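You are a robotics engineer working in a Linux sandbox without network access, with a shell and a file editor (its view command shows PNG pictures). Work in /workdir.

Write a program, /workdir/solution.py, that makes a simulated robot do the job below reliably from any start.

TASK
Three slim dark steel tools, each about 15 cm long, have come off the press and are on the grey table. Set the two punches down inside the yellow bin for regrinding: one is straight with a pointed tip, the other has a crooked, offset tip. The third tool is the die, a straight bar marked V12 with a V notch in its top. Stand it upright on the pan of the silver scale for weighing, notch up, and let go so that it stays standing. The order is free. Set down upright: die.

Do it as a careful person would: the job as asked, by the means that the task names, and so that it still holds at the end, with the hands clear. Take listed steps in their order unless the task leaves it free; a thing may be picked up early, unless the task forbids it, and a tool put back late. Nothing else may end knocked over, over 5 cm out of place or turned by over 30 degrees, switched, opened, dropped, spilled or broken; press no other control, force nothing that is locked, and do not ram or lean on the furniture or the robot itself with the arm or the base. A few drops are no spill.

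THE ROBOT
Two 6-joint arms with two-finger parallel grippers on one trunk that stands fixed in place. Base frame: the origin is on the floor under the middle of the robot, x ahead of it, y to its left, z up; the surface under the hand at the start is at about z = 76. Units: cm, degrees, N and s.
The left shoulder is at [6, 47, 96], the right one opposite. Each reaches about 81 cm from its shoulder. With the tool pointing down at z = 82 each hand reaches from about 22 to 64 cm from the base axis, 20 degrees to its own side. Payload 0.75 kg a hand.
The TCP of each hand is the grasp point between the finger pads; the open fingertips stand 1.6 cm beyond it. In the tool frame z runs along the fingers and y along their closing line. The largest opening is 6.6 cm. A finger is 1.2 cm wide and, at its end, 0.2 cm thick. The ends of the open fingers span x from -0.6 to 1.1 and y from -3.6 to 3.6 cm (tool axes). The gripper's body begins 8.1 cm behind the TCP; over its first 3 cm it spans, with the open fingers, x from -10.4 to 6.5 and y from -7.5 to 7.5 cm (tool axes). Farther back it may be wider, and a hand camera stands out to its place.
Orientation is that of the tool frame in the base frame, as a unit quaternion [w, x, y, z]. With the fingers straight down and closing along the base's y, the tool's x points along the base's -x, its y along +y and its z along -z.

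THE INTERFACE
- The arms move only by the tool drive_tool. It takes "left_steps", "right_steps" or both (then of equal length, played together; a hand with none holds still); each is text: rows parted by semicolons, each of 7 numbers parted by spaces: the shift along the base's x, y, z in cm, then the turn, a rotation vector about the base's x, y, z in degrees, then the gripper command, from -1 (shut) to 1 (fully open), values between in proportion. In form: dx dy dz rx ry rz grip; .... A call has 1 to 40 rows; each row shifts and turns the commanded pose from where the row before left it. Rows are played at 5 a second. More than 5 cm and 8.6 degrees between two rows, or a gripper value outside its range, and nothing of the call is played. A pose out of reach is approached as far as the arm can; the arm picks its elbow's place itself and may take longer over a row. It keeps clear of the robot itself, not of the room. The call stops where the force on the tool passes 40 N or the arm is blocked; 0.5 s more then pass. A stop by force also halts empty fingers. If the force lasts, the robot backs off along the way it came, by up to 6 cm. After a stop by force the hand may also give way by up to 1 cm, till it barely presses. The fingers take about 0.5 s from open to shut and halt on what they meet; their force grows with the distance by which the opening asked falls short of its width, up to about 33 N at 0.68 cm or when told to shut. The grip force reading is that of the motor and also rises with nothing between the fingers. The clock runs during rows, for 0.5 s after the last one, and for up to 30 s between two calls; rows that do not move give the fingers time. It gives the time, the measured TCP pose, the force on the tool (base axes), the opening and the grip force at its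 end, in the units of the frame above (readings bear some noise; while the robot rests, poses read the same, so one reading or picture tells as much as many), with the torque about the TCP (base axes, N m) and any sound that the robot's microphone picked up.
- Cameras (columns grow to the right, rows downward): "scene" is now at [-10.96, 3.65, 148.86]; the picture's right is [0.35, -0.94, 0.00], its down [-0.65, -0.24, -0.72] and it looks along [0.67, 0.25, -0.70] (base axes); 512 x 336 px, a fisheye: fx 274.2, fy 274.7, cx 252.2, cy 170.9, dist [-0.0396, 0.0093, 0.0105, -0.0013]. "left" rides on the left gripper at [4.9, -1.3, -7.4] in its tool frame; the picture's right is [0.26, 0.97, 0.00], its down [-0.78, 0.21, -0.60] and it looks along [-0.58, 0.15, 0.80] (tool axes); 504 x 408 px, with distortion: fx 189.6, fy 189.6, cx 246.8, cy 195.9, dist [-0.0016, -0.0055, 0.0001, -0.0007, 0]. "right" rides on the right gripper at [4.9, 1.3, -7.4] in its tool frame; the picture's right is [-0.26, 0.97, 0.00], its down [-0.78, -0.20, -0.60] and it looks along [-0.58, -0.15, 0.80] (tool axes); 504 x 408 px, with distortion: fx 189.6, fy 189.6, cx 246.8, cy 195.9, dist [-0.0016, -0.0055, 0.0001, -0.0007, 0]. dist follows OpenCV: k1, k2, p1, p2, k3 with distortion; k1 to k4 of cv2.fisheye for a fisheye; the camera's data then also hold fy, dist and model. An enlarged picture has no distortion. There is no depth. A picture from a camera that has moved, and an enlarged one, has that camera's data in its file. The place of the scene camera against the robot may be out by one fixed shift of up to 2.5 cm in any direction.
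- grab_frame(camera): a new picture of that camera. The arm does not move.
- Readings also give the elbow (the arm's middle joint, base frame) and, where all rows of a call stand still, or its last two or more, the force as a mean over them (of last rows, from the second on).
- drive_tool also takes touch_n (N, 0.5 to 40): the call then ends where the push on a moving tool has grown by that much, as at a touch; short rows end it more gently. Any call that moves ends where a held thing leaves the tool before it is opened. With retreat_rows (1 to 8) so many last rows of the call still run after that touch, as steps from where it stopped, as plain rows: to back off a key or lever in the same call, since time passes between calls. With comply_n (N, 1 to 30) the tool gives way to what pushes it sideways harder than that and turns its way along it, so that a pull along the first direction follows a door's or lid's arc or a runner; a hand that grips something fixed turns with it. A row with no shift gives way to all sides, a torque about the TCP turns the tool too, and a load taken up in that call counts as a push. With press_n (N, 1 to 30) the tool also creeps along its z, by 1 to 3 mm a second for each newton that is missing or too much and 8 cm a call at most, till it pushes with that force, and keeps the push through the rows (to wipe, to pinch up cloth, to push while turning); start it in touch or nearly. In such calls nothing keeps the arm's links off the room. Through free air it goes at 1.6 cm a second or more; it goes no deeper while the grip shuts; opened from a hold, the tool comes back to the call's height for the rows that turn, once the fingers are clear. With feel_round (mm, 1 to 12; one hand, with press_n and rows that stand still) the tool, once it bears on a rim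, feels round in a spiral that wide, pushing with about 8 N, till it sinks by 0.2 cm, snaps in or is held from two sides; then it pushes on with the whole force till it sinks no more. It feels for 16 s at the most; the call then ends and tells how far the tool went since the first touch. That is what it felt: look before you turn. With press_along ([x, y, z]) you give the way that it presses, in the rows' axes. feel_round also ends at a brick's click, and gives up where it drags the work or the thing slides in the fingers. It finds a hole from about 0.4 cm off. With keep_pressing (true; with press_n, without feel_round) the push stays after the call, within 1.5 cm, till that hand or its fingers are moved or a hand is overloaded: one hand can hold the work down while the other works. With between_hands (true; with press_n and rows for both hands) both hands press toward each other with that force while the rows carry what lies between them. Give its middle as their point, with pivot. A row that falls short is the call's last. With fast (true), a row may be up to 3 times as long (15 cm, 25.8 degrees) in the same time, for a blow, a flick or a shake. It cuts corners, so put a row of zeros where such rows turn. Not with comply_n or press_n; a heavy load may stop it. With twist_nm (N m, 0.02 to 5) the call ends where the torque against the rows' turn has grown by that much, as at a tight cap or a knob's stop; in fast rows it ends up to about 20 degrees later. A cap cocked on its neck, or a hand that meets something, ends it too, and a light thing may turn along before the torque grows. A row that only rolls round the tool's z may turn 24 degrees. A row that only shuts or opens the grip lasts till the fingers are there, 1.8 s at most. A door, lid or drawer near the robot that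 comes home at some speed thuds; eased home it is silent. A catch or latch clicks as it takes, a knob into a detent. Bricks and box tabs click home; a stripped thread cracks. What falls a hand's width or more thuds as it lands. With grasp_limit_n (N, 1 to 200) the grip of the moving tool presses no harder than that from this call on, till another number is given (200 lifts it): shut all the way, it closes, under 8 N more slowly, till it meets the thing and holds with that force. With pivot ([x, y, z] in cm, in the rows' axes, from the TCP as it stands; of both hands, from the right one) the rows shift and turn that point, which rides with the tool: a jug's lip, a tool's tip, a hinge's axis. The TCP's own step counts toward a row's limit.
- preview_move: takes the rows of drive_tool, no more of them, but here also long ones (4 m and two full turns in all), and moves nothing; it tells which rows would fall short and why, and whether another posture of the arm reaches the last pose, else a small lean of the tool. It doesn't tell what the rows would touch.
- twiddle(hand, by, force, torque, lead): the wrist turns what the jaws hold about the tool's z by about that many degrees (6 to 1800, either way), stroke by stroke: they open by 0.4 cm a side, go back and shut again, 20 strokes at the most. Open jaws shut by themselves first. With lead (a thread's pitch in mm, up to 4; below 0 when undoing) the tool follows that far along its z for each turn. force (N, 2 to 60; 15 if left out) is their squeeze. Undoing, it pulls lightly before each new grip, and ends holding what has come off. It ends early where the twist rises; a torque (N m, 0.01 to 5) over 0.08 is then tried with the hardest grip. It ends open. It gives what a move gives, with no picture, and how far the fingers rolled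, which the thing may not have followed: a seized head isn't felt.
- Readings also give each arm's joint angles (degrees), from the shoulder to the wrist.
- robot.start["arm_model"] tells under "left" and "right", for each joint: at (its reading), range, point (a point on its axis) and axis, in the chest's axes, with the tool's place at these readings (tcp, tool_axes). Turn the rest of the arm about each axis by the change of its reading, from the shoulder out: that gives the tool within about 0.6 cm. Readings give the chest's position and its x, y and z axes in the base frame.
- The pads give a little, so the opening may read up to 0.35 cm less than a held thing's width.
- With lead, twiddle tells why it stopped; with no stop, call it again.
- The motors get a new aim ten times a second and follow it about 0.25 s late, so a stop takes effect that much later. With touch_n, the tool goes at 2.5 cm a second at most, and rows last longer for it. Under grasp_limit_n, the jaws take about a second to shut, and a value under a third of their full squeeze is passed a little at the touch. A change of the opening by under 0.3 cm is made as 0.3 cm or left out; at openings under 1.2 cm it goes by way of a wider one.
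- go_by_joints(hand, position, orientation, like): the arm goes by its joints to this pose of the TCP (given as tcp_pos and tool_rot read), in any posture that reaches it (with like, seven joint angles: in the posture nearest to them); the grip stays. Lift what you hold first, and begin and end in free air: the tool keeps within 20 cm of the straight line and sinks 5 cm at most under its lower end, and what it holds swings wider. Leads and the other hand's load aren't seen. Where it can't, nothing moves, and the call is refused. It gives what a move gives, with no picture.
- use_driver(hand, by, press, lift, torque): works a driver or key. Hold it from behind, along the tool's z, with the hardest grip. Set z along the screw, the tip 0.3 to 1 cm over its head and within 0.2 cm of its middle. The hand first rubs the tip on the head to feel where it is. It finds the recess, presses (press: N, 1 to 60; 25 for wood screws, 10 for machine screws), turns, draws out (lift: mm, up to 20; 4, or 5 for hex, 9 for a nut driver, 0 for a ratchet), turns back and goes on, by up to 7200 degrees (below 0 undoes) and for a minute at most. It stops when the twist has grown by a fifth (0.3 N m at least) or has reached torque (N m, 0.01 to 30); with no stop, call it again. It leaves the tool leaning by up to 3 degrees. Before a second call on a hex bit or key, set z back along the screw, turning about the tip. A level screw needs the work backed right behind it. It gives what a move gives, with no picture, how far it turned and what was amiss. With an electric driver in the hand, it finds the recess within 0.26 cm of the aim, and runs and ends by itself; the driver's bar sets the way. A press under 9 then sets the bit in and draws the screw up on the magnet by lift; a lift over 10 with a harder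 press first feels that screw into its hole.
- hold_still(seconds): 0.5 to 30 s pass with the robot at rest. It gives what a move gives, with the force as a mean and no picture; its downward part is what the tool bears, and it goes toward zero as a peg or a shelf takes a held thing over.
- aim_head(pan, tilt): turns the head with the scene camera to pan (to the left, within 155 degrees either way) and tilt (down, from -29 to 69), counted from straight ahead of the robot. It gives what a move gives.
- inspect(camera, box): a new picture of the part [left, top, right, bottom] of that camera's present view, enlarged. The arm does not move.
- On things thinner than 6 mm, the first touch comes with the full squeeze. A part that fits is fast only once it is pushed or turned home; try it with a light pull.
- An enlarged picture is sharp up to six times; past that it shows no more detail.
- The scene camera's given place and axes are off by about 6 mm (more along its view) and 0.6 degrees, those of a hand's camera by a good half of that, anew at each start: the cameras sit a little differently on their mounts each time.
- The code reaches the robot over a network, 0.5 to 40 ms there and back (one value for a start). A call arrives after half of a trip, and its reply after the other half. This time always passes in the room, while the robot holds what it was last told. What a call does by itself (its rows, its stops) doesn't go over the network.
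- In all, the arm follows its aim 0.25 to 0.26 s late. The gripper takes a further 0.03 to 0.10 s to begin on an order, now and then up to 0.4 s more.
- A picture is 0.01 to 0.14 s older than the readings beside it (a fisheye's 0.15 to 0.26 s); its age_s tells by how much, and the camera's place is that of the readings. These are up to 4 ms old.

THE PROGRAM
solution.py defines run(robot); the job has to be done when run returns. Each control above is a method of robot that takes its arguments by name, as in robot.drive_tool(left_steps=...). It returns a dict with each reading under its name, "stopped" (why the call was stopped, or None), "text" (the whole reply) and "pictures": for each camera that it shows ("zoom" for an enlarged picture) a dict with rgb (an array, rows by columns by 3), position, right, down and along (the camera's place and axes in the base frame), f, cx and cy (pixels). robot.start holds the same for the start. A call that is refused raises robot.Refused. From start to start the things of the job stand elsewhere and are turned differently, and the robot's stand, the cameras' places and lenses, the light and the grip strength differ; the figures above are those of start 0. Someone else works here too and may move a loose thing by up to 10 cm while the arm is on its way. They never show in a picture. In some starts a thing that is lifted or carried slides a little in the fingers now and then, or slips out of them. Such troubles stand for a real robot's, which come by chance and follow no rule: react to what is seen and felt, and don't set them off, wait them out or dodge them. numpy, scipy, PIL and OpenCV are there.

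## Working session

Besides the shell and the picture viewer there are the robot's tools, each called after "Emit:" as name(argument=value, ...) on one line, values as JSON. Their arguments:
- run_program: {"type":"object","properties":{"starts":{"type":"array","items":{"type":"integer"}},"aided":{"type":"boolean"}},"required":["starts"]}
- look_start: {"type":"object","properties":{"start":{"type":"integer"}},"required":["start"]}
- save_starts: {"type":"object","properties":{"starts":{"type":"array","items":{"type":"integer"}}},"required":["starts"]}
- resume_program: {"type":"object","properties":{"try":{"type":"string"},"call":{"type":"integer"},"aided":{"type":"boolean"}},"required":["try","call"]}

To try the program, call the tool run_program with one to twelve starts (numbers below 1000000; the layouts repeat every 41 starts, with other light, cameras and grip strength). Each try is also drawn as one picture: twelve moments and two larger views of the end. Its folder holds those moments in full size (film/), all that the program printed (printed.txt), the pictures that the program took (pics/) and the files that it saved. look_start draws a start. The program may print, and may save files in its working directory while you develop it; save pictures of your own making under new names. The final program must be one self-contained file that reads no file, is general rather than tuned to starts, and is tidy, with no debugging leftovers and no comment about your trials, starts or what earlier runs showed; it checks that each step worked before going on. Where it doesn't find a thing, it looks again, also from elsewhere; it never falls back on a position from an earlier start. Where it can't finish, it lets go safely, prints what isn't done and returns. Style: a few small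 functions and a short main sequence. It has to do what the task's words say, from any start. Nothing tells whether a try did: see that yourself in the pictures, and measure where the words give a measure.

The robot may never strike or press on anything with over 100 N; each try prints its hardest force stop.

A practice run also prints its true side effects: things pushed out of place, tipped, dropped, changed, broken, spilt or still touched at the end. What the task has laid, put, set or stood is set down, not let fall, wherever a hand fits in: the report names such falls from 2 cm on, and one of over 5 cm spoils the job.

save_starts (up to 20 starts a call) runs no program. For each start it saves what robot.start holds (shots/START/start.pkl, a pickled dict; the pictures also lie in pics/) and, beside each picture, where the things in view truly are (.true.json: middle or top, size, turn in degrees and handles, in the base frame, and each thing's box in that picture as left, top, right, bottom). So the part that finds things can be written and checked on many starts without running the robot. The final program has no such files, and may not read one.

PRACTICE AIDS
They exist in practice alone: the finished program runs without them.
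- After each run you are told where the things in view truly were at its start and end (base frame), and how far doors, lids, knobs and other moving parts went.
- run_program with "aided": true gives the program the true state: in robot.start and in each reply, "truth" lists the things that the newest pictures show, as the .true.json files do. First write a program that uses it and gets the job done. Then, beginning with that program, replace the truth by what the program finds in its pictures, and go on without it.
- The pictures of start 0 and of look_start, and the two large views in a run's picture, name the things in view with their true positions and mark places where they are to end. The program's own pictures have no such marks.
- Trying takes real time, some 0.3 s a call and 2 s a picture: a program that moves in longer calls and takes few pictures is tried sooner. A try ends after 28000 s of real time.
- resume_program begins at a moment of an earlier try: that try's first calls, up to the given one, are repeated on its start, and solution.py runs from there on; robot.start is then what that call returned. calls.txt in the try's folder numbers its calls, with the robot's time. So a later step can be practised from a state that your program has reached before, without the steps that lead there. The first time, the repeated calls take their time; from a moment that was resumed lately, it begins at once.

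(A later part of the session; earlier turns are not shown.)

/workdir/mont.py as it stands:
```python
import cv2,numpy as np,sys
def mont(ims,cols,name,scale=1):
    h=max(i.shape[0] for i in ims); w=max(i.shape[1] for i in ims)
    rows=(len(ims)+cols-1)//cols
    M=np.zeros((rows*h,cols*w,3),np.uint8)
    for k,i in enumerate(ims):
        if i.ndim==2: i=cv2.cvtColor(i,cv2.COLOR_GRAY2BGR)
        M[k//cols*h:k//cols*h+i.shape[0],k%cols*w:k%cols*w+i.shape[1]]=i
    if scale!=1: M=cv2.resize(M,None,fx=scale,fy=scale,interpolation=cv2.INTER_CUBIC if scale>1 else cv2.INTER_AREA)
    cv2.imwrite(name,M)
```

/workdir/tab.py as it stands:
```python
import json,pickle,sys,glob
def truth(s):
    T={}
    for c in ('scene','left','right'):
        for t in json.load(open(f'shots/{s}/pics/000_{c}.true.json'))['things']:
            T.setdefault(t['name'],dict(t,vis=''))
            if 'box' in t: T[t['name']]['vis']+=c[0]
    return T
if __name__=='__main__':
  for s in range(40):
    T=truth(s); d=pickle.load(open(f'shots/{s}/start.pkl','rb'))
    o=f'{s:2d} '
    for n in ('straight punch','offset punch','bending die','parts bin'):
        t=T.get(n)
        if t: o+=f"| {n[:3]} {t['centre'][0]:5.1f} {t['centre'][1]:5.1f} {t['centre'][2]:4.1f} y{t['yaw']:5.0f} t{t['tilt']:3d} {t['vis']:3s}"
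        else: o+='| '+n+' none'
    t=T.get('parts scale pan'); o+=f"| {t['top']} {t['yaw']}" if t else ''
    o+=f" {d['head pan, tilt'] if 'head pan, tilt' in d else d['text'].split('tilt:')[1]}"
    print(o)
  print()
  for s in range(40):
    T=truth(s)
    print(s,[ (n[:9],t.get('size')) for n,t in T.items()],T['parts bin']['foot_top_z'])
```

```bash
cd /workdir && cat src/p7_job.py; cat devwrap.py; cat ev.sh
```

```text
# ---------------------------------------------------------------- the job

ATTEMPTS = 8
SAFE_LEAN = 2.2


def pick(cell, arm, thing, tool, opening):
    """Closes in on the thing in two stages, looking at it before each, then grips and lifts it."""
    grasp = inverse(thing.pose) @ tool
    cell.other(arm).park()
    arm.grip(opening)
    arm.travel(arm.within_reach(backed_off(tool, thing, 12)))
    for back, limit in ((4.5, 3.0), (0 if thing.stands else 1.8, 1.5)):
        before = thing.pose
        if not cell.look_at(thing, arm):
            raise Trouble(f'the {thing.name} is not where it was')
        change = step_between(before, thing.pose)
        if norm(change[:3]) > limit or norm(change[3:]) > 15:
            raise Trouble(f'the {thing.name} has been moved')
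        target = backed_off(thing.pose @ grasp, thing, back)
        if not arm.follow([backed_off(target, thing, 0.3)], back / 8 + 0.5):
            raise Trouble(f'the hand was stopped on its way to the {thing.name}')
        arm.settle(target, 0.3 + back / 10)
    if not thing.stands:
        arm.feel_down(target[2, 3] - back - 0.7)
    arm.grip(0)
    if not 1 < arm.width < 4.5:
        raise Trouble(f'the fingers missed the {thing.name}')
    arm.load, arm.taken_at = thing, arm.pose
    arm.follow([stepped(arm.pose, 5.5 * UP)], 0.7)
    return arm


def let_go(arm, opening, way_out):
    """Opens the fingers and draws back. Where the thing has come to rest is left to the next look."""
    arm.load.pose = None
    arm.grip(opening)
    arm.follow([way_out], 1.0)


def above(arm, tool):
    return arm.within_reach(pose([*tool[:2, 3], TRAVEL_HEIGHT], turn_of(tool)))


def take_punch(cell, punch):
    """Picks the punch up with the arm and the grasp that can lay it lowest in the bin."""
    tools = grasps(punch)
    toward_long_part = (unit(punch.middle - tools[:, :3, 3]) * tools[:, :3, 2]).sum(1)
    options = [(cost, arm, tool) for arm in cell.arms for cost, tool in
               zip(grasp_cost(cell, arm, punch, tools, LYING_OPENING) + 5 * excess(0.45, toward_long_part), tools)]
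    options = [option for option in sorted(options, key=lambda option: option[0]) if option[0] < HOPELESS]
    if not options:
        raise Trouble(f'no hand can get at the {punch.name}')
    best = np.inf, None, None
    for cost, arm, tool in options[:16]:
        if cost + 4.5 < best[0]:
            total = cost + plan_laying(cell, arm, punch, inverse(tool) @ punch.pose)[0]
            best = min(best, (total, arm, tool), key=lambda option: option[0])
    return pick(cell, best[1], punch, best[2], LYING_OPENING)


def lay_in_bin(cell, arm):
    """Lowers the punch till its long end lies on the bin's floor, and on as far as the hand fits; then lets go."""
    punch = arm.load
    tool = plan_laying(cell, arm, punch, arm.held)[1]
    arm.travel(above(arm, tool))
    cell.look_at_load(arm)
    _, tool, touch, _ = plan_laying(cell, arm, punch, arm.held, near=tool, freedom=0.8)
    arm.travel(stepped(touch, 3.5 * UP))
    arm.settle(stepped(touch, 3 * UP), 0.5)
    cell.look_at_load(arm)
    _, tool, touch, eased = plan_laying(cell, arm, punch, arm.held, near=tool, freedom=0.25)
    arm.follow([touch, tool], 0.4)
    punch.pose = arm.pose @ eased
    cell.look_at_load(arm)
    corners = apply(inverse(cell.bin.pose), punch.corners)
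    if corners[:, 2].min() > BIN_FLOOR + 1.5 or (abs(corners[:, :2]) > BIN_HALF + 0.5).any():
        raise Trouble(f'the {punch.name} is not down in the bin')
    let_go(arm, RELEASE_OPENING, stepped(arm.pose, 4 * UP))
    arm.travel(above(arm, arm.pose))


def punch_in_bin(cell, punch):
    """Looks down into the bin; tells if it holds more steel than before."""
    before = len(cell.covered)
    cell.right.park()
    cell.left.grip(WIDE_OPEN)
    cell.left.travel(cell.left.within_reach(plan_bin_view(cell, cell.left)))
    cell.look_in_bin(cell.left)
    return (len(cell.covered) - before) * 0.25 > 8


def take_die(cell, die):
    """Picks the die up by its top, so that the right hand can stand it on the pan."""
    arm, tools = cell.right, grasps(die)
    costs = grasp_cost(cell, arm, die, tools, WIDE_OPEN)
    if costs.min() > HOPELESS:
        raise Trouble('no hand can get at the die')
    if die.stands:
        costs += 0.7 * abs(tools[:, :3, 1] @ die.pose[:3, 1])
        costs += [plan_standing(arm, inverse(tool) @ die.pose, cell.pan)[0] for tool in tools]
        return pick(cell, arm, die, tools[costs.argmin()], WIDE_OPEN)
    pick(cell, arm, die, tools[np.argmin(costs + 5 * abs(tools[:, :3, 2] @ die.pose[:3, 0]))], WIDE_OPEN)
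    swing_plumb(cell, arm)
    return arm


def swing_plumb(cell, arm):
    """Holds a die that lay aslant over the table and eases the grip, so that it hangs as it would stand."""
    swings = swung(arm.held, np.arange(360))
    hanging = swings[np.argmax((tool_pose([0, 0, 0], 0, 48) @ swings)[:, 2, 0])]
    arm.travel(plan_standing(arm, hanging, cell.pan + (-26, -10, 2.5))[1])
    for limit in (9, 200):
        arm.drive(np.zeros((8, 6)), grasp_limit_n=limit)
    arm.load.pose = arm.pose @ hanging
    cell.look_at_load(arm)


def carry_to_pan(cell, arm, helper):
    """Holds the die over the pan, and brings the free hand's camera to where it sees both from the side."""
    target = stepped(plan_standing(arm, arm.held, cell.pan)[1], 5 * UP)
    arm.travel(target, target[2, 3])
    toward = unit((cell.pan - helper.shoulder) * (1, 1, 0))
    helper.grip(WIDE_OPEN)
    helper.travel(tool_pose(cell.pan - 25 * toward + 24 * UP, bearing(toward), 40))
    cell.orient(helper)


def stand_on_pan(cell, arm):
    """Lowers the die step by step, righting it by sight, and lets go once it stands plumb on its foot."""
    die, helper = arm.load, cell.other(arm)
    carry_to_pan(cell, arm, helper)
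    for _ in range(12):
        if cell.look_at_load(arm, helper) < 0.7 * SEEN:
            raise Trouble('the die is not seen in the fingers')
        gap, lean = die.corners[:, 2].min() - cell.pan[2], np.degrees(np.arccos(min(die.pose[2, 0], 1)))
        if lean > 12 or abs(die.middle - cell.pan)[:2].max() > 5.5:
            carry_to_pan(cell, arm, helper)
        elif gap < 0.3 and lean < SAFE_LEAN:
            arm.follow([stepped(arm.pose, -max(gap + 0.1, 0) * UP)], 0.2)
            return let_go(arm, WIDE_OPEN, arm.pose @ pose([0, 0, -11]))
        elif gap < 0.3:
            arm.follow([stepped(arm.pose, 5.5 * UP)], 0.5)
        else:
            # Turning about the wrist spares shoulder and elbow, whose friction swallows any small step back.
            wrist = arm.wrist(arm.pose) + arm.shoulder
            turn = pose(wrist, unit(np.cross(die.pose[:3, 0], UP)) * lean) @ pose(-wrist)
            wanted = gap - min(3, gap / 2 + 0.6) if lean < SAFE_LEAN else max(gap - 3, min(gap, 1.2))
            sink = apply(turn, die.corners)[:, 2].min() - cell.pan[2] - wanted
            arm.follow([stepped(turn @ arm.pose, -0.4 * sink * UP), stepped(turn @ arm.pose, -sink * UP)], 0.3)
    raise Trouble('the die does not come plumb')


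def die_on_pan(cell, die):
    """Tells if the cameras show the die standing on the pan."""
    back_away(cell)
    found = cell.search_for(die, [cell.pan_place()], [cell.right])
    return found and die.stands and abs(die.middle - cell.pan)[:2].max() < 7


def back_away(cell):
    for arm in (cell.right, cell.left):
        if arm.opening < WIDE_OPEN:
            arm.grip(max(arm.opening, RELEASE_OPENING))
        arm.park()


def put_back(arm):
    """Sets the held thing down where it was taken."""
    arm.travel(stepped(arm.taken_at, 4 * UP))
    arm.follow([stepped(arm.taken_at, -UP)], 0.2, touch_n=12)
    let_go(arm, WIDE_OPEN, arm.pose @ pose([0, 0, -11]))


def see_through(cell, thing, take, put, is_done):
    """Takes and puts the thing till a look shows it in its place; one that is lost is sought again."""
    for _ in range(ATTEMPTS):
        try:
            if thing.pose is None:
                if is_done(cell, thing):
                    return True
                back_away(cell)
                cell.survey(thing)
                if thing.pose is None and not cell.scout(thing):
                    print(f'the {thing.name} is nowhere to be seen')
                    break
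            holders = [arm for arm in cell.arms if arm.load is thing]
            put(cell, holders[0] if holders else take(cell, thing))
        except Trouble as trouble:
            print(trouble)
    for arm in cell.arms:
        if arm.load:
            put_back(arm)
    return is_done(cell, thing)


def look_round(cell):
    """Finds bin and scale, sets the cameras right by them, and finds the tools."""
    back_away(cell)
    cell.survey(*cell.landmarks)
    for landmark in cell.landmarks:
        if landmark.pose is None and not cell.scout(landmark):
            raise Trouble(f'the {landmark.name} is nowhere to be seen')
    cell.survey(cell.die, *cell.punches)


def run(robot):
    cell = Cell(robot)
    open_tasks = [cell.die, *cell.punches]
    try:
        look_round(cell)
        see_through(cell, cell.die, take_die, stand_on_pan, die_on_pan)
        for punch in cell.punches:
            if see_through(cell, punch, take_punch, lay_in_bin, punch_in_bin):
                open_tasks.remove(punch)
        if die_on_pan(cell, cell.die):
            open_tasks.remove(cell.die)
    except Trouble as trouble:
        print(trouble)
    for thing in open_tasks:
        print(f'Not done: the {thing.name} is not seen in its place.')


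import pickle as _pickle, time as _time, traceback as _tb, os as _os
_D={'looks':[],'truth':{},'n':0,'k':0,'t':0}
_out=open('dbg.txt','w')
def _p(*a): print('[%3d %5.1f]'%(_D['n'],_D['t']),*a,file=_out,flush=True)
_print=print
_N={'bin':'parts bin','die':'bending die','scale':'parts scale pan'}
# test harness: opens the fingers in the middle of a carry. key = rounded true bin place -> {thing: (phase, row)}
_DROPS={}
def _drop(k):
    plan=_D.get('drop')
    if not plan: return k
    h='left' if 'left_steps' in k else 'right'; rows=[r.split() for r in k[h+'_steps'].split(';')]
    if plan[0]>=len(rows): plan[0]-=len(rows); return k
    n=plan[0]; _D['drop']=None; _p('DROP on purpose')
    rows=rows[:n]+[rows[n][:6]+['1']]+[['0']*6+['1']]*2+[['0']*6+['-1']]*5
    return dict(k,**{h+'_steps':';'.join(' '.join(r) for r in rows[-40:])})
class _Log:
    def __init__(s,robot): s._r=robot; s._L=[('start',{},robot.start)]; s.start=robot.start; s.Refused=robot.Refused
    def __getattr__(s,name):
        f=getattr(s._r,name)
        def call(**k):
            if name=='drive_tool': k=_drop(k)
            o=f(**k); _D['n']+=1; _D['t']=o.get('time_s',_D['t'])
            for t in o.get('truth') or []: _D['truth'][t['name']]=t
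            c=dict(o); c['pictures']={n:dict(p,rgb=cv2.imencode('.png',p['rgb'])[1]) for n,p in (o.get('pictures') or {}).items()}
            s._L.append((name,k,c))
            if name=='drive_tool':
                h='left' if 'left_steps' in k else 'right'; rows=np.array([r.split() for r in k[h+'_steps'].split(';')],float)
                _p('   ',h[0],len(rows),'d',np.round(rows[:,:6].sum(0),1),'at',np.round(o[h+'_tcp_pos'],1),'q',np.round(o[h+'_joint angles'])[[3,4,5,6]],'F',np.round(o[h+'_ft_force']),'w',o[h+'_grip_width'],o[h+'_grip_force'],('STOP '+o['stopped'][:90]) if o['stopped'] else '',[l for l in o['text'].split('\n') if 'sound' in l or 'heard' in l] or '')
            return o
        return call
def _show(sights,tag):
    ims={}
    for view,t in sights:
        if t.pose is None: continue
        key=(round(view.f,2),tuple(np.round(view.mount[:3,2],4)),id(view.carrier))
        if key not in ims:
            im=np.clip(view.rgb[...,::-1]*1.7,0,255).astype(np.uint8); im[view.hidden>0,2]=80; ims[key]=im
        P,N,off,cl=edge_offsets(view,t,4.)
        for q,o,c in zip(view.pixels(P),off,cl): cv2.circle(ims[key],tuple(np.int32(q*16)),16,(0,255,0) if c>.4 and abs(o)<1.5 else (0,0,255),-1,cv2.LINE_AA,4)
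    M=np.zeros((512,512*len(ims),3),np.uint8)
    for i,im in enumerate(ims.values()): M[:im.shape[0],512*i:512*i+im.shape[1]]=im
    if ims: cv2.imwrite('o%03d_%s.jpg'%(_D['n'],tag),M,[1,88])
def _desc(t):
    if t.pose is None: return t.name+' none'
    T=_D['truth'].get(_N.get(t.name,t.name),{}); c=T.get('centre') or T.get('top')
    s='%s at %s az %.0f lean %.1f low %.2f'%(t.name,np.round(t.pose[:3,3],1),bearing(t.pose[:3,1 if t.stands else 0]),np.degrees(np.arccos(min(1,abs(t.pose[2,0])))),t.corners[:,2].min())
    if t.stands: s+=' ax %s'%np.round(np.degrees(t.pose[:2,0]),1)
    return s+' | TRUE %s yaw %s tilt %s low %s'%(c,T.get('yaw'),T.get('tilt'),(T.get('foot_top_z') or [0])[0])
_fit,_best=fit,best_fit
def fit(sights,reach,bodies=None):
    _fit(sights,reach,bodies); _D['sights']=sights
def best_fit(thing,trials,reach,support=None):
    S=_best(thing,trials,reach,support); _D['score']=match(S); _D['trials']=trials; return S
def _wrap(name):
    f=getattr(Cell,name)
    def g(self,*a):
        if name.startswith('look') : _D['looks'].append(dict(name=name,args=[getattr(x,'side',None) or x.name for x in a],first=_D['n']+1,head=self.head.pose,things={t.name:(t.pose,t.doubt) for t in (*self.landmarks,self.die,*self.punches)},arms={x.side:({k:v for k,v in x.reply.items() if k!='pictures'},x.error,x.bias,x.load and x.load.name,x.opening) for x in self.arms}))
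        t0=_time.process_time(); r=f(self,*a)
        if name.startswith('look'): _D['looks'][-1].update(last=_D['n'],truth=dict(_D['truth']))
        pass; arms=[x for x in a if isinstance(x,Arm)]; things=[x for x in a if isinstance(x,Thing)] or [arms[0].load if name=='look_at_load' else self.bin]
        S=_D.get('sights',[]); t=things[0]
        if name=='orient':
            _p('  orient',' '.join('%.2f'%match([s]) for s in S),'head',np.round(step_between(self.head_as_read,self.head.pose),1),*[np.round(step_between(x.read,x.pose),1) for x in arms])
            if len(arms)==2 and not arms[0].load and not arms[1].load: _show(S,name)
            return r
        if name=='search_for':
            _p(name,r,'%.2f'%_D['score'],_desc(t),'%.1fs'%(_time.process_time()-t0)); return r
        if name=='look_in_bin':
            _p(name,r); v=self.hand_view(self.bin,arms[0]); im=np.clip(v.rgb[...,::-1]*1.4,0,255).astype(np.uint8)
            for q in v.pixels(apply(self.bin.pose,self.covered)): cv2.circle(im,tuple(np.int32(q)),0,(0,0,255),-1)
            cv2.imwrite('o%03d_%s.jpg'%(_D['n'],name),im); return r
        _p(name,r if not isinstance(r,float) else '%.2f'%r,'%.2f'%_D['score'],[round(float(match([s])),2) for s in S if s[1] is t and t.pose is not None],_desc(t),*[np.round(step_between(x.read,x.pose),1) for x in arms],'%.1fs'%(_time.process_time()-t0))
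        _show([s for s in S if s[1] is t]+[s for s in S if s[0].carrier is not self.head and s[1] is not t],name)
        return r
    setattr(Cell,name,g)
for _n in ('orient','search_for','look_at','look_at_load','look_in_bin'): _wrap(_n)
def _trace(name):
    f=globals()[name]
    def g(*a,**k):
        _p('>>',name,*[getattr(x,'side',None) or getattr(x,'name','') for x in a])
        if name in ('lay_in_bin','stand_on_pan') and _DROPS.get(a[1].load.name): _D['drop']=[_DROPS[a[1].load.name].pop(0)]
        try: return f(*a,**k)
        except Trouble as e: _p('!! TROUBLE',e); raise
    globals()[name]=g
for _n in ('pick','lay_in_bin','stand_on_pan','carry_to_pan','let_go','put_back','punch_in_bin','die_on_pan','swing_plumb','rake'):
    if _n in globals(): _trace(_n)
_run=run
def run(robot):
    L=_Log(robot)
    np.set_printoptions(precision=2,suppress=True,linewidth=170)
    _r=np.random.default_rng(int(abs(robot.start['left_tcp_pos'][0])*1e4+robot.start['pictures']['scene']['f']*100))
    for _name,(_lo,_hi) in globals().get('_TEST',{}).items(): _DROPS[_name]=[int(_r.integers(_lo,_hi))]
    _p('drops',_DROPS)
    try: _run(L)
    finally: _p('cpu',_time.process_time()); _pickle.dump(L._L,open('log.pkl','wb')); _pickle.dump(_D['looks'],open('looks.pkl','wb'))
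#!/bin/bash
# ev.sh run [from to] : event lines of a run's dbg.txt
grep -v '  orient' runs/$1/dbg.txt | grep -v '^\[.*\]     [lr] ' | awk -v a=${2:-0} -v b=${3:-99999} '{n=substr($0,2)+0} n>=a&&n<=b' | sed 's/ [0-9.]*s$//; s/  */ /g' | cut -c1-${W:-190}
```

```bash
cd /workdir && ls runs | tail -15; ./ev.sh 015_start23 | head -150
```

```text
013_start2
013_start5
013_start9
014_start10
014_start11
014_start13
014_start15
014_start20
014_start3
014_start6
014_start8
015_start23
015_start24
015_start25
015_start26
[ 0 0.0] drops {'die': [2], 'straight punch': [24]}
[ 12 17.9] search_for True 0.80 bin at [37.4 9.9 76. ] az -86 lean 90.0 low 76.00 | TRUE [38.4, 8.8, 82.2] yaw 4.0 tilt 0 low 76.0
[ 13 17.9] search_for True 0.87 scale at [ 62.8 -14.2 76. ] az 0 lean 90.0 low 77.30 | TRUE [64.8, -15.0, 77.8] yaw -90.0 tilt None low 0
[ 26 17.9] search_for True 0.69 die at [ 39.3 -18.6 83.5] az -76 lean 0.0 low 76.00 ax [-0. -0.] | TRUE [39.2, -18.9, 83.5] yaw 3.0 tilt 0 low 76.0
[ 28 17.9] search_for True 0.78 straight punch at [36.5 31.3 76.7] az 90 lean 90.0 low 76.00 | TRUE [36.0, 31.0, 76.7] yaw -90.0 tilt 90 low 76.0
[ 30 17.9] search_for True 0.73 offset punch at [ 31.9 -13.8 76.7] az -90 lean 90.0 low 76.00 | TRUE [31.5, -14.0, 76.7] yaw -171.0 tilt 90 low 76.0
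[ 30 17.9] >> pick right die 
[ 36 44.7] look_at True 0.77 [0.77, 0.69] die at [ 39.5 -18.9 83.5] az -80 lean 0.0 low 76.00 ax [-0. -0.] | TRUE [39.2, -18.9, 83.5] yaw 3.0 tilt 0 low 76.0 [ 0. 0. 0.3 -0.3 -0.3 3.4]
[ 41 48.3] look_at True 0.80 [0.8, 0.71] die at [ 39.4 -19. 83.5] az -83 lean 0.0 low 76.00 ax [-0. -0.] | TRUE [39.2, -18.9, 83.5] yaw 3.0 tilt 0 low 76.0 [ 0. -0. 0.2 -0. -0.2 3.7]
[ 44 55.9] >> stand_on_pan right
[ 44 55.9] >> carry_to_pan right left
[ 44 55.9] DROP on purpose
[ 45 58.8] !! TROUBLE the die left the fingers
[ 45 58.8] !! TROUBLE the die left the fingers
[ 45 58.8] >> die_on_pan die
[ 51 65.5] search_for False 0.38 die none
[ 64 68.3] search_for True 0.79 die at [ 40.2 -29.1 77.8] az -84 lean 90.0 low 75.85 | TRUE [39.2, -29.2, 77.9] yaw 6.0 tilt 92 low 75.7
[ 64 68.3] >> pick right die 
[ 70 82.9] look_at True 0.59 [0.59, 0.8] die at [ 39.5 -29. 77.8] az -84 lean 90.0 low 75.85 | TRUE [39.2, -29.2, 77.9] yaw 6.0 tilt 92 low 75.7 [ 0.1 -0.1 0.2 -1.9 1.6 2.2]
[ 75 86.0] look_at True 0.59 [0.59, 0.78] die at [ 39.3 -28.8 77.8] az -84 lean 90.0 low 75.85 | TRUE [39.2, -29.2, 77.9] yaw 6.0 tilt 92 low 75.7 [ 0.1 0. -0.2 -1.5 1.4 2.2]
[ 79 96.8] >> swing_plumb right
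[ 86 109.2] look_at_load 0.69 0.66 [0.66, 0.6] die at [ 39.9 -25.5 88.1] az 54 lean 21.5 low 80.85 ax [ 9.4 18.7] | TRUE [39.6, -24.8, 88.6] yaw -31.0 tilt 22 low 80.9 [ 0. 0.3 -0.2 0.3 -0.9
[ 86 109.2] >> stand_on_pan right
[ 86 109.2] >> carry_to_pan right left
[ 97 121.7] look_at_load 0.46 0.40 [0.64, 0.23, 0.31] die at [ 52.8 -22.3 90.7] az 28 lean 1.5 low 83.15 ax [-1.4 0.5] | TRUE [53.2, -21.6, 90.6] yaw -60.0 tilt 11 low 82.9 [-0.1 -0.3 1. 1.5
[ 97 121.7] >> carry_to_pan right left
[108 129.1] look_at_load 0.83 0.81 [0.7, 0.76, 0.75] die at [ 65.2 -15.6 88.2] az 50 lean 16.0 low 80.76 ax [10. 12.2] | TRUE [64.4, -15.0, 88.2] yaw -36.0 tilt 16 low 80.5 [-0. -0.1 -0.2 -1
[108 129.1] >> carry_to_pan right left
[119 136.7] look_at_load 0.69 0.43 [0.65, 0.65, 0.26] die at [ 68. -15.7 89.5] az 6 lean 5.1 low 81.95 ax [ 4.4 -2.5] | TRUE [65.7, -14.0, 90.3] yaw -86.0 tilt 1 low 82.8 [-0.3 -0.1 0. 1. 0.
[125 143.1] look_at_load 0.65 0.64 [0.54, 0.65, 0.16] die at [ 68.5 -16.2 86.5] az 8 lean 1.4 low 78.93 ax [ 1.1 -0.9] | TRUE [66.5, -14.4, 87.1] yaw -86.0 tilt 5 low 79.5 [ 0.2 -0.1 0.1 0.6
[131 146.7] look_at_load 0.71 0.71 [0.65, 0.66, 0.22] die at [ 68.7 -16.4 85.3] az 4 lean 1.1 low 77.75 ax [-0.6 0.9] | TRUE [66.7, -14.7, 85.8] yaw -86.0 tilt 6 low 78.1 [-0.3 -0. -0.1 0.6 
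[132 149.6] >> let_go right 
[134 154.0] >> die_on_pan die
[140 163.2] search_for False 0.54 die none
[154 165.5] search_for False 0.50 die none
[158 177.1] search_for False 0.00 die none
[162 179.6] search_for False 0.33 die none
[167 188.4] search_for False 0.43 die none
[172 194.7] search_for False 0.43 die none
[177 202.9] search_for False 0.40 die none
[181 208.0] search_for True 0.83 die at [ 66.1 -15. 83.5] az 13 lean 0.0 low 76.00 ax [ 0. -0.] | TRUE [67.3, -15.2, 85.3] yaw -86.0 tilt 0 low 77.8
[182 210.6] >> pick right die 
[188 214.9] look_at True 0.82 [0.82] die at [ 66.5 -16.1 83.5] az 7 lean 0.0 low 76.00 ax [ 0. -0.] | TRUE [67.3, -15.2, 85.3] yaw -86.0 tilt 0 low 77.8 [-0.5 0.3 1.1 -0.1 -0.7 2.8]
[193 218.3] look_at True 0.79 [0.79] die at [ 67.1 -16.5 83.5] az 4 lean 0.0 low 76.00 ax [ 0. -0.] | TRUE [67.3, -15.2, 85.3] yaw -86.0 tilt 0 low 77.8 [-0.2 0.1 0.6 -0.2 -1. 3. ]
[196 225.8] >> stand_on_pan right
[196 225.8] >> carry_to_pan right left
[210 240.1] look_at_load 0.64 0.56 [0.51, 0.64, 0.42] die at [ 68.3 -16.8 85.9] az 19 lean 3.0 low 78.35 ax [2.8 1.2] | TRUE [66.7, -16.2, 85.3] yaw -70.0 tilt 4 low 77.7 [ 0.4 0.3 0.6 -0.4 
[216 243.8] look_at_load 0.60 0.62 [0.53, 0.55, 0.4] die at [ 69.3 -16.6 86. ] az 19 lean 1.3 low 78.48 ax [ 1.2 -0.3] | TRUE [67.5, -15.9, 85.3] yaw -71.0 tilt 2 low 77.8 [ 0.4 0.3 0.7 -0.2
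[222 247.4] look_at_load 0.64 0.62 [0.52, 0.64, 0.38] die at [ 69.8 -16.5 85.8] az 20 lean 1.0 low 78.27 ax [-0.9 -0.6] | TRUE [68.1, -15.7, 85.3] yaw -71.0 tilt 2 low 77.8 [0.3 0.3 0.7 0.1 
[228 250.9] look_at_load 0.63 0.63 [0.53, 0.64, 0.35] die at [ 69.7 -16.4 85.8] az 20 lean 0.9 low 78.30 ax [-0.8 -0.3] | TRUE [68.1, -15.7, 85.3] yaw -71.0 tilt 2 low 77.8 [0.3 0.3 0.7 0.2 
[234 254.4] look_at_load 0.63 0.62 [0.51, 0.63, 0.37] die at [ 69.7 -16.4 85.9] az 19 lean 1.6 low 78.33 ax [-1.6 0.4] | TRUE [68.1, -15.7, 85.3] yaw -71.0 tilt 2 low 77.8 [ 0.4 0.3 0.8 -0.3
[240 258.0] look_at_load 0.63 0.61 [0.53, 0.62, 0.35] die at [ 69.7 -16.4 85.8] az 20 lean 0.8 low 78.28 ax [-0.6 -0.5] | TRUE [68.1, -15.8, 85.3] yaw -70.0 tilt 1 low 77.8 [ 0.3 0.3 0.7 -0.
[246 261.1] look_at_load 0.64 0.60 [0.54, 0.61, 0.4] die at [ 69.6 -16.5 85.9] az 19 lean 1.2 low 78.36 ax [-1.1 -0.4] | TRUE [68.1, -15.8, 85.3] yaw -70.0 tilt 1 low 77.8 [ 0.4 0.3 0.7 -0.3
[252 264.5] look_at_load 0.63 0.60 [0.54, 0.61, 0.35] die at [ 69.5 -16.5 85.8] az 19 lean 0.9 low 78.31 ax [-0.4 -0.8] | TRUE [68.0, -15.8, 85.3] yaw -71.0 tilt 1 low 77.8 [ 0.5 0.3 0.7 -0.
[258 267.3] look_at_load 0.62 0.60 [0.53, 0.61, 0.37] die at [ 69.6 -16.5 85.9] az 19 lean 1.2 low 78.36 ax [-0.5 -1. ] | TRUE [68.0, -15.8, 85.3] yaw -71.0 tilt 1 low 77.8 [ 0.4 0.3 0.7 -0.
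[264 270.6] look_at_load 0.64 0.60 [0.54, 0.61, 0.4] die at [ 69.4 -16.5 85.8] az 18 lean 1.2 low 78.33 ax [-1.1 -0.3] | TRUE [68.0, -15.8, 85.3] yaw -71.0 tilt 1 low 77.8 [ 0.5 0.3 0.8 -0.3
[270 273.9] look_at_load 0.62 0.59 [0.54, 0.61, 0.34] die at [ 69.5 -16.5 85.8] az 19 lean 1.6 low 78.32 ax [ 0.4 -1.6] | TRUE [68.0, -15.8, 85.3] yaw -71.0 tilt 1 low 77.8 [0.5 0.2 0.7 0.8 
[276 276.8] look_at_load 0.64 0.61 [0.55, 0.63, 0.37] die at [ 69.4 -16.5 85.8] az 18 lean 1.0 low 78.25 ax [-1. 0.1] | TRUE [68.0, -15.8, 85.3] yaw -71.0 tilt 2 low 77.8 [ 0.5 0.4 0.8 -0.1 
[277 279.7] !! TROUBLE the die does not come plumb
[277 279.7] >> stand_on_pan right
[277 279.7] >> carry_to_pan right left
[288 284.1] look_at_load 0.66 0.62 [0.49, 0.66, 0.37] die at [ 66. -17.6 84.9] az 30 lean 24.8 low 77.76 ax [-21.4 -11. ] | TRUE [64.9, -16.7, 84.9] yaw -61.0 tilt 25 low 77.2 [ 0. -0.2 0.4 
[288 284.1] >> carry_to_pan right left
[299 290.1] look_at_load 0.62 0.55 [0.48, 0.64, 0.27] die at [ 64.7 -17.9 84.1] az -153 lean 32.8 low 77.45 | TRUE [63.3, -16.6, 84.6] yaw -61.0 tilt 32 low 77.1 [-0.2 0.1 0.5 -0.1 -2.7 2.5]
[299 290.1] >> carry_to_pan right left
[310 296.1] look_at_load 0.77 0.67 [0.47, 0.76, 0.59] die at [ 64.2 -17.5 88.1] az -160 lean 29.2 low 81.18 | TRUE [63.3, -16.4, 88.2] yaw -61.0 tilt 30 low 80.7 [-0.1 0.4 0.5 -1.8 -3.1 2.2]
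[310 296.1] >> carry_to_pan right left
[321 301.4] look_at_load 0.75 0.69 [0.37, 0.8, 0.54] die at [ 64.9 -17.5 90.5] az -157 lean 29.0 low 83.62 | TRUE [63.5, -16.3, 90.8] yaw -62.0 tilt 30 low 83.2 [-0.2 0.3 0.6 -1.4 -0.9 2.7] 
[321 301.4] >> carry_to_pan right left
[332 306.3] look_at_load 0.73 0.70 [0.34, 0.77, 0.52] die at [ 64.6 -17.2 91.2] az -160 lean 29.5 low 84.23 | TRUE [63.4, -16.1, 91.4] yaw -62.0 tilt 30 low 83.8 [-0. 0.3 0.7 -1.5 1. 2.9] [ 
[332 306.3] >> carry_to_pan right left
[343 310.9] look_at_load 0.72 0.71 [0.3, 0.78, 0.57] die at [ 64.3 -17.1 91.5] az -162 lean 29.6 low 84.55 | TRUE [63.4, -16.1, 91.7] yaw -62.0 tilt 30 low 84.1 [ 0.1 0.4 0.7 -1.5 3.3 2. ] [
[343 310.9] >> carry_to_pan right left
[354 316.5] look_at_load 0.71 0.67 [0.29, 0.77, 0.55] die at [ 64.3 -17.1 91.8] az -161 lean 29.6 low 84.91 | TRUE [63.4, -16.0, 92.0] yaw -61.0 tilt 30 low 84.5 [ 0.1 0.3 0.8 -1.3 4.2 2. ] 
[354 316.5] >> carry_to_pan right left
[365 321.3] look_at_load 0.70 0.66 [0.29, 0.78, 0.57] die at [ 64.2 -16.9 92. ] az -160 lean 29.9 low 85.13 | TRUE [63.3, -15.8, 92.2] yaw -61.0 tilt 30 low 84.7 [ 0.1 0.3 0.7 -1.2 4.1 2.1] 
[365 321.3] >> carry_to_pan right left
[368 339.6] !! TROUBLE the right arm was stopped on its way
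[368 339.6] !! TROUBLE the right arm was stopped on its way
[368 339.6] >> stand_on_pan right
[368 339.6] >> carry_to_pan right left
[379 342.6] look_at_load 0.69 0.54 [0.46, 0.69, 0.51] die at [ 61.6 -20.3 87. ] az 27 lean 25.4 low 79.85 ax [-24.6 0.1] | TRUE [60.9, -19.1, 87.1] yaw -58.0 tilt 25 low 79.4 [-0.1 0.4 0.5 -
[379 342.6] >> carry_to_pan right left
[390 347.7] look_at_load 0.73 0.66 [0.51, 0.71, 0.54] die at [ 61.5 -20.1 88.8] az 28 lean 24.8 low 81.63 ax [-24.1 0.6] | TRUE [60.8, -19.0, 89.0] yaw -58.0 tilt 25 low 81.3 [-0. 0.4 0.4 -1
[390 347.7] >> carry_to_pan right left
[401 353.1] look_at_load 0.67 0.58 [0.75, 0.52, 0.35] die at [ 61.5 -20.1 90.3] az 15 lean 25.0 low 83.19 ax [-24.2 1.2] | TRUE [60.9, -18.8, 90.9] yaw -59.0 tilt 25 low 83.2 [ 0.6 0.2 0.3 -
[401 353.1] >> carry_to_pan right left
[412 358.6] look_at_load 0.71 0.53 [0.8, 0.53, 0.36] die at [ 61. -19.4 90.7] az 15 lean 25.3 low 83.57 ax [-24.4 1.1] | TRUE [60.5, -18.1, 91.3] yaw -58.0 tilt 25 low 83.6 [ 0.7 0.2 0.4 -0.
[412 358.6] >> carry_to_pan right left
[423 364.0] look_at_load 0.71 0.53 [0.8, 0.52, 0.36] die at [ 60.9 -19.1 90.9] az 178 lean 26.0 low 83.80 | TRUE [60.4, -17.8, 91.5] yaw -58.0 tilt 26 low 83.8 [ 0.7 0.2 0.2 -0.3 -3.5 2.3] [
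[423 364.0] >> carry_to_pan right left
[434 369.5] look_at_load 0.72 0.54 [0.81, 0.54, 0.36] die at [ 60.8 -19.1 90.8] az 178 lean 26.0 low 83.74 | TRUE [60.3, -17.8, 91.4] yaw -58.0 tilt 26 low 83.8 [ 0.7 0.2 0.2 -0.3 -4. 2.2] [
[434 369.5] >> carry_to_pan right left
[445 374.6] look_at_load 0.70 0.55 [0.77, 0.53, 0.37] die at [ 60.7 -19. 90.8] az 16 lean 25.8 low 83.69 ax [-24.9 0.7] | TRUE [60.2, -17.7, 91.3] yaw -58.0 tilt 26 low 83.7 [ 0.6 0.2 0.2 -0
[445 374.6] >> carry_to_pan right left
[456 380.1] look_at_load 0.70 0.55 [0.78, 0.53, 0.35] die at [ 60.7 -19. 90.9] az 179 lean 26.0 low 83.79 | TRUE [60.1, -17.7, 91.5] yaw -57.0 tilt 26 low 83.8 [ 0.6 0.2 0.2 -0.3 -4.1 2.3] [
[456 380.1] >> carry_to_pan right left
[467 385.4] look_at_load 0.71 0.55 [0.81, 0.52, 0.35] die at [ 60.6 -18.9 91. ] az 179 lean 26.3 low 83.88 | TRUE [60.1, -17.7, 91.6] yaw -57.0 tilt 26 low 83.9 [ 0.7 0.2 0.2 -0.3 -4. 2.3] [
[467 385.4] >> carry_to_pan right left
[478 390.3] look_at_load 0.72 0.57 [0.8, 0.55, 0.36] die at [ 60.5 -19. 90.9] az 16 lean 25.8 low 83.78 ax [-25. 0.6] | TRUE [60.0, -17.7, 91.4] yaw -57.0 tilt 26 low 83.8 [ 0.7 0.2 0.2 -0.3
[478 390.3] >> carry_to_pan right left
[489 395.6] look_at_load 0.71 0.55 [0.8, 0.51, 0.35] die at [ 60.6 -19.1 90.9] az 179 lean 25.9 low 83.79 | TRUE [60.0, -17.8, 91.5] yaw -57.0 tilt 26 low 83.9 [ 0.7 0.2 0.2 -0.2 -4.1 2. ] [
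[489 395.6] >> carry_to_pan right left
[500 400.8] look_at_load 0.72 0.60 [0.79, 0.56, 0.35] die at [ 60.4 -19.1 90.9] az 178 lean 25.9 low 83.75 | TRUE [60.0, -17.8, 91.3] yaw -57.0 tilt 26 low 83.6 [ 0.6 0.2 0.3 -0.5 -3.5 2.5] 
[500 400.8] >> carry_to_pan right left
[506 405.9] !! TROUBLE the die does not come plumb
[506 405.9] >> stand_on_pan right
[506 405.9] >> carry_to_pan right left
[517 409.3] look_at_load 0.72 0.57 [0.8, 0.56, 0.38] die at [ 60.4 -19.1 90.6] az 178 lean 26.7 low 83.54 | TRUE [59.9, -17.9, 91.1] yaw -57.0 tilt 26 low 83.5 [ 0.6 0.3 0.3 -0.5 -3.5 2.5] [
[517 409.3] >> carry_to_pan right left
[528 414.4] look_at_load 0.72 0.58 [0.8, 0.52, 0.37] die at [ 60.4 -19.4 90.5] az 178 lean 26.5 low 83.43 | TRUE [60.0, -18.2, 91.1] yaw -57.0 tilt 26 low 83.4 [ 0.6 0.2 0.3 -0.6 -3.4 2.7] [
[528 414.4] >> carry_to_pan right left
[539 419.5] look_at_load 0.72 0.56 [0.81, 0.52, 0.37] die at [ 60.5 -19.4 90.6] az 178 lean 26.8 low 83.53 | TRUE [60.0, -18.2, 91.2] yaw -57.0 tilt 26 low 83.6 [ 0.6 0.3 0.3 -0.7 -3.8 2.6] 
[539 419.5] >> carry_to_pan right left
[550 424.5] look_at_load 0.73 0.67 [0.81, 0.59, 0.36] die at [ 60.4 -19.4 90.7] az 178 lean 26.6 low 83.60 | TRUE [59.9, -18.2, 91.3] yaw -57.0 tilt 27 low 83.7 [ 0.5 0.3 0.3 -0.6 -3.8 2.7] 
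[550 424.5] >> carry_to_pan right left
[561 429.3] look_at_load 0.72 0.61 [0.8, 0.56, 0.36] die at [ 60.1 -19.4 90.8] az 178 lean 26.4 low 83.68 | TRUE [59.8, -18.1, 91.2] yaw -57.0 tilt 27 low 83.6 [ 0.5 0.3 0.3 -0.7 -3.3 2.5] [
[561 429.3] >> carry_to_pan right left
[572 434.8] look_at_load 0.73 0.57 [0.81, 0.54, 0.38] die at [ 60.3 -19.3 90.7] az 178 lean 27.0 low 83.66 | TRUE [59.8, -18.1, 91.3] yaw -57.0 tilt 27 low 83.7 [ 0.6 0.3 0.3 -0.7 -3.8 2.5] 
[572 434.8] >> carry_to_pan right left
[583 439.7] look_at_load 0.71 0.58 [0.8, 0.55, 0.35] die at [ 60.1 -19.4 90.6] az 179 lean 26.2 low 83.48 | TRUE [59.7, -18.1, 91.1] yaw -56.0 tilt 27 low 83.5 [ 0.6 0.3 0.3 -0.5 -3.8 2.5] [
[583 439.7] >> carry_to_pan right left
[594 445.1] look_at_load 0.72 0.63 [0.81, 0.55, 0.37] die at [ 60.1 -19.4 90.5] az 178 lean 26.7 low 83.39 | TRUE [59.7, -18.2, 90.9] yaw -56.0 tilt 27 low 83.3 [ 0.5 0.3 0.4 -0.8 -3.3 2.7] 
[594 445.1] >> carry_to_pan right left
[605 450.6] look_at_load 0.72 0.64 [0.8, 0.54, 0.37] die at [ 60. -19.4 90.4] az 178 lean 27.1 low 83.36 | TRUE [59.6, -18.2, 90.9] yaw -56.0 tilt 27 low 83.2 [ 0.5 0.3 0.3 -0.8 -3.7 2.6] [-
[605 450.6] >> carry_to_pan right left
[616 455.5] look_at_load 0.73 0.58 [0.8, 0.56, 0.4] die at [ 60.1 -19.5 90.4] az 179 lean 27.4 low 83.40 | TRUE [59.7, -18.3, 91.0] yaw -56.0 tilt 27 low 83.4 [ 0.5 0.3 0.3 -0.5 -4. 2.5] [-0
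[616 455.5] >> carry_to_pan right left
[627 460.4] look_at_load 0.73 0.58 [0.8, 0.55, 0.4] die at [ 60.1 -19.6 90.4] az 179 lean 27.3 low 83.34 | TRUE [59.6, -18.3, 91.0] yaw -56.0 tilt 27 low 83.3 [ 0.6 0.3 0.3 -0.5 -3.7 2.6] [-
[627 460.4] >> carry_to_pan right left
[638 465.6] look_at_load 0.73 0.59 [0.8, 0.57, 0.38] die at [ 60. -19.6 90.4] az 179 lean 27.3 low 83.37 | TRUE [59.6, -18.3, 91.0] yaw -56.0 tilt 27 low 83.4 [ 0.5 0.3 0.2 -0.4 -4. 2.5] [-0
[638 465.6] >> carry_to_pan right left
[644 470.5] !! TROUBLE the die does not come plumb
[644 470.5] >> stand_on_pan right
[644 470.5] >> carry_to_pan right left
[655 473.9] look_at_load 0.73 0.60 [0.8, 0.57, 0.37] die at [ 59.6 -19.1 90.5] az 179 lean 27.0 low 83.39 | TRUE [59.2, -17.9, 90.8] yaw -55.0 tilt 28 low 83.2 [ 0.5 0.3 0.3 -0.8 -3.4 2.7] [
[655 473.9] >> carry_to_pan right left
[666 479.6] look_at_load 0.71 0.60 [0.81, 0.52, 0.37] die at [ 59.8 -19.4 90.4] az 179 lean 27.9 low 83.34 | TRUE [59.4, -18.2, 90.9] yaw -56.0 tilt 28 low 83.3 [ 0.5 0.3 0.3 -0.6 -3.7 2.5] 
[666 479.6] >> carry_to_pan right left
[677 485.2] look_at_load 0.71 0.57 [0.8, 0.53, 0.36] die at [ 59.9 -19.7 90.4] az 179 lean 27.7 low 83.35 | TRUE [59.5, -18.5, 90.9] yaw -56.0 tilt 28 low 83.4 [ 0.5 0.2 0.2 -0.5 -3.6 2.5] [
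[677 485.2] >> carry_to_pan right left
[688 490.4] look_at_load 0.74 0.65 [0.8, 0.58, 0.4] die at [ 59.7 -19.8 90.3] az 179 lean 27.8 low 83.32 | TRUE [59.4, -18.6, 90.8] yaw -56.0 tilt 28 low 83.2 [ 0.4 0.3 0.3 -0.6 -3.7 2.5] [-
[688 490.4] >> carry_to_pan right left
[699 496.2] look_at_load 0.71 0.59 [0.81, 0.51, 0.37] die at [ 59.9 -19.8 90.3] az 179 lean 27.6 low 83.27 | TRUE [59.4, -18.5, 91.0] yaw -56.0 tilt 28 low 83.4 [ 0.6 0.3 0.3 -0.4 -3.4 2.4] 
[699 496.2] >> carry_to_pan right left
[710 501.7] look_at_load 0.71 0.58 [0.81, 0.51, 0.36] die at [ 59.8 -19.7 90.5] az 179 lean 27.9 low 83.52 | TRUE [59.4, -18.5, 91.1] yaw -55.0 tilt 28 low 83.5 [ 0.5 0.3 0.3 -0.6 -3.3 2.6] 
[710 501.7] >> carry_to_pan right left
[721 507.5] look_at_load 0.70 0.58 [0.81, 0.51, 0.34] die at [ 59.8 -19.7 90.6] az 179 lean 27.7 low 83.58 | TRUE [59.3, -18.5, 91.2] yaw -55.0 tilt 28 low 83.6 [ 0.5 0.3 0.3 -0.6 -3.3 2.6] 
[721 507.5] >> carry_to_pan right left
[732 512.5] look_at_load 0.63 0.58 [0.7, 0.46, 0.37] die at [ 59.8 -19.8 91.1] az 19 lean 25.2 low 83.94 ax [-24.4 -0.4] | TRUE [59.3, -18.5, 91.2] yaw -55.0 tilt 28 low 83.6 [ 0.5 0.2 0.2 -
```

```bash
cd /workdir; cat t9.py; cat t12.py; cat rep.py; cat dev.py
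```

```text
from dev import *
from tab import truth
import sys
class R:
    def __init__(s,n): s.start=pickle.load(open(f'shots/{n}/start.pkl','rb'))
    def aim_head(s,**k): pass
    def grab_frame(s,**k): return s.start
def cell_of(n):
    c=Cell(R(n)); T=truth(n)
    for t,name in ((c.bin,'parts bin'),(c.die,'bending die'),(c.punches[0],'straight punch'),(c.punches[1],'offset punch')): t.pose=true_pose(T[name])[1]
    o=c.punches[1].pose[:3,3]; c.scale.pose=pose([o[0]+31.5,o[1]-1,76])
    return c
if __name__=='__main__':
  for n in map(int,sys.argv[1:]):
    c=cell_of(n); t0=time.time()
    s=f'{n:2d} '
    c.die.pose=pose(c.scale.pose[:3,3]+(0,0,1.8))@UPRIGHT
    p=c.punches[1]
    for arm in c.arms:
        G=lying_grasps(p,(20,28,35)); gc=grasp_cost(c,arm,p,G,5.4); res=[]
        for i in np.argsort(gc)[:3 if arm.sign>0 else 6]:
            held=inverse(G[i])@p.pose; cost,tool,touch=plan_laying(c,arm,p,held); res.append((cost+gc[i],i,tool,touch,touch@held))
        cost,i,tool,touch,laid=min(res,key=lambda r:r[0])
        s+=f' | g{i:2d} {gc[i]:4.1f} c{cost:4.1f} z {tool[2,3]-76:4.1f} d{norm(arm.wrist(tool)):.1f} '+' '.join('%4.0f'%v for v in arm.polar(tool)[3:])
    print(s,flush=True)
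from rep import *
import sys
for run in sys.argv[1:]:
    L=load(run); c=at_call(L,4,12); T=truth_at(L,14); s=run[4:]
    # the landmark zooms were not all recorded: serve the nearest box
    c.robot.span=(5,25); t0=time.time()
    c.survey(*c.landmarks)
    for t,name in ((c.bin,'parts bin'),(c.scale,'parts scale pan')):
        s+=' | '+('none' if t.pose is None else str(np.round(step_between(true_pose(T[name])[1],t.pose)[[0,1,5]],1)))
    if all(t.pose is not None for t in c.landmarks): s+=' '+str([round(match([x]),2) for x in c.orient()])
    c.survey(c.die,*c.punches)
    for t,name in ((c.die,'bending die'),(c.punches[0],'straight punch'),(c.punches[1],'offset punch')):
        s+=' | '+('none' if t.pose is None else str(np.round((t.pose-true_pose(T[name])[1])[:3,3],1)))
    print(s,'%.0fs'%(time.time()-t0),flush=True)
from dev import *
def dec(o): return dict(o,pictures={n:dict(p,rgb=cv2.imdecode(p['rgb'],1) if p['rgb'].ndim<3 else p['rgb']) for n,p in o['pictures'].items()})
class Stub:
    """serves recorded pictures between calls first..last, nearest box first"""
    def __init__(s,L): s.L=L; s.start=L[0][2]; s.span=(1,len(L))
    def aim_head(s,**k): pass
    def grab_frame(s,**k): return dec([o for n,_,o in s.L if n=='grab_frame'][0])
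    def inspect(s,camera,box):
        c=[(np.abs(np.subtract(k['box'],box)).sum(),i) for i,(n,k,o) in enumerate(s.L) if n=='inspect' and k['camera']==camera and s.span[0]<=i<=s.span[1]]
        if not c: c=[(-i,i) for i,(n,k,o) in enumerate(s.L) if n=='inspect' and k['camera']==camera and i<=s.span[1]]
        return dec(s.L[min(c)[1]][2])
def truth_at(L,n):
    T={}
    for _,_,o in L[:n+1]:
        for t in o.get('truth') or []: T[t['name']]=t
    return T
def at_call(L,n,last):
    c=Cell(Stub(L)); c.robot.span=(n+1,last)
    for a in c.arms: a.reply=L[n][2]
    return c
def restore(L,k):
    c=Cell(Stub(L)); c.robot.span=(k['first'],k['last']); c.head.pose=k['head']
    N={t.name:t for t in (*c.landmarks,c.die,*c.punches)}
    for n,(p,d) in k['things'].items(): N[n].pose=N[n].expected=p; N[n].doubt=d
    for a in c.arms:
        a.reply,a.error,a.bias,l,a.opening=k['arms'][a.side]; a.load=N[l] if l else None; N[a.side]=a
    return c,[N[x] for x in k['args']]
def looks(run): return pickle.load(open(f'/workdir/runs/{run}/looks.pkl','rb'))
import glob,pickle,json,time
for _f in sorted(glob.glob('/workdir/src/p*.py')): exec(compile(open(_f).read(),_f,'exec'))
from mont import mont
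np.set_printoptions(precision=2,suppress=True,linewidth=170)
def load(run): return pickle.load(open(glob.glob(f'/workdir/runs/{run}/log.pkl' if '_' in str(run) else f'/workdir/runs/{run}*/log.pkl')[0],'rb'))
def read_pose(o,h):
    q=o[h+'_tool_rot']; return pose(o[h+'_tcp_pos'],Rotation.from_quat([*q[1:],q[0]]))
def undist(p):
    if p.get('dist') is None: return p
    K=np.array([[p['f'],0,p['cx']],[0,p['fy'],p['cy']],[0,0,1]])
    return dict(p,rgb=cv2.undistort(p['rgb'],K,np.array(p['dist'],float)))
def show(view,things,gain=1.6,s=1):
    im=np.clip(view.rgb[...,::-1]*gain,0,255).astype(np.uint8); im[view.hidden>0,2]=90
    im=cv2.resize(im,None,fx=s,fy=s,interpolation=cv2.INTER_CUBIC)
    for t in things:
        P,N,off,cl=edge_offsets(view,t,4.)
        for q,o,c in zip((view.pixels(P)+.5)*s-.5,off,cl):
            cv2.circle(im,tuple(np.int32(q*16)),14,(0,255,0) if c>.4 and abs(o)<1.5 else (0,0,255),-1,cv2.LINE_AA,4)
    return im
def true_pose(t):
    n=t['name']; c=t.get('centre')
    if n=='straight punch': return STRAIGHT,pose([*c[:2],76.75],[0,0,90])
    if n=='offset punch': return OFFSET,pose([*c[:2],76.75],[0,0,-90])
    if n=='bending die': return DIE,pose(c,[0,0,t['yaw']])@pose(turn=[0,-90,0])
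    if n=='parts bin': return BIN,pose([*c[:2],76],[0,0,t['yaw']-90])
    if n=='parts scale pan': return SCALE,pose([t['top'][0]-1.8,t['top'][1],76])
```

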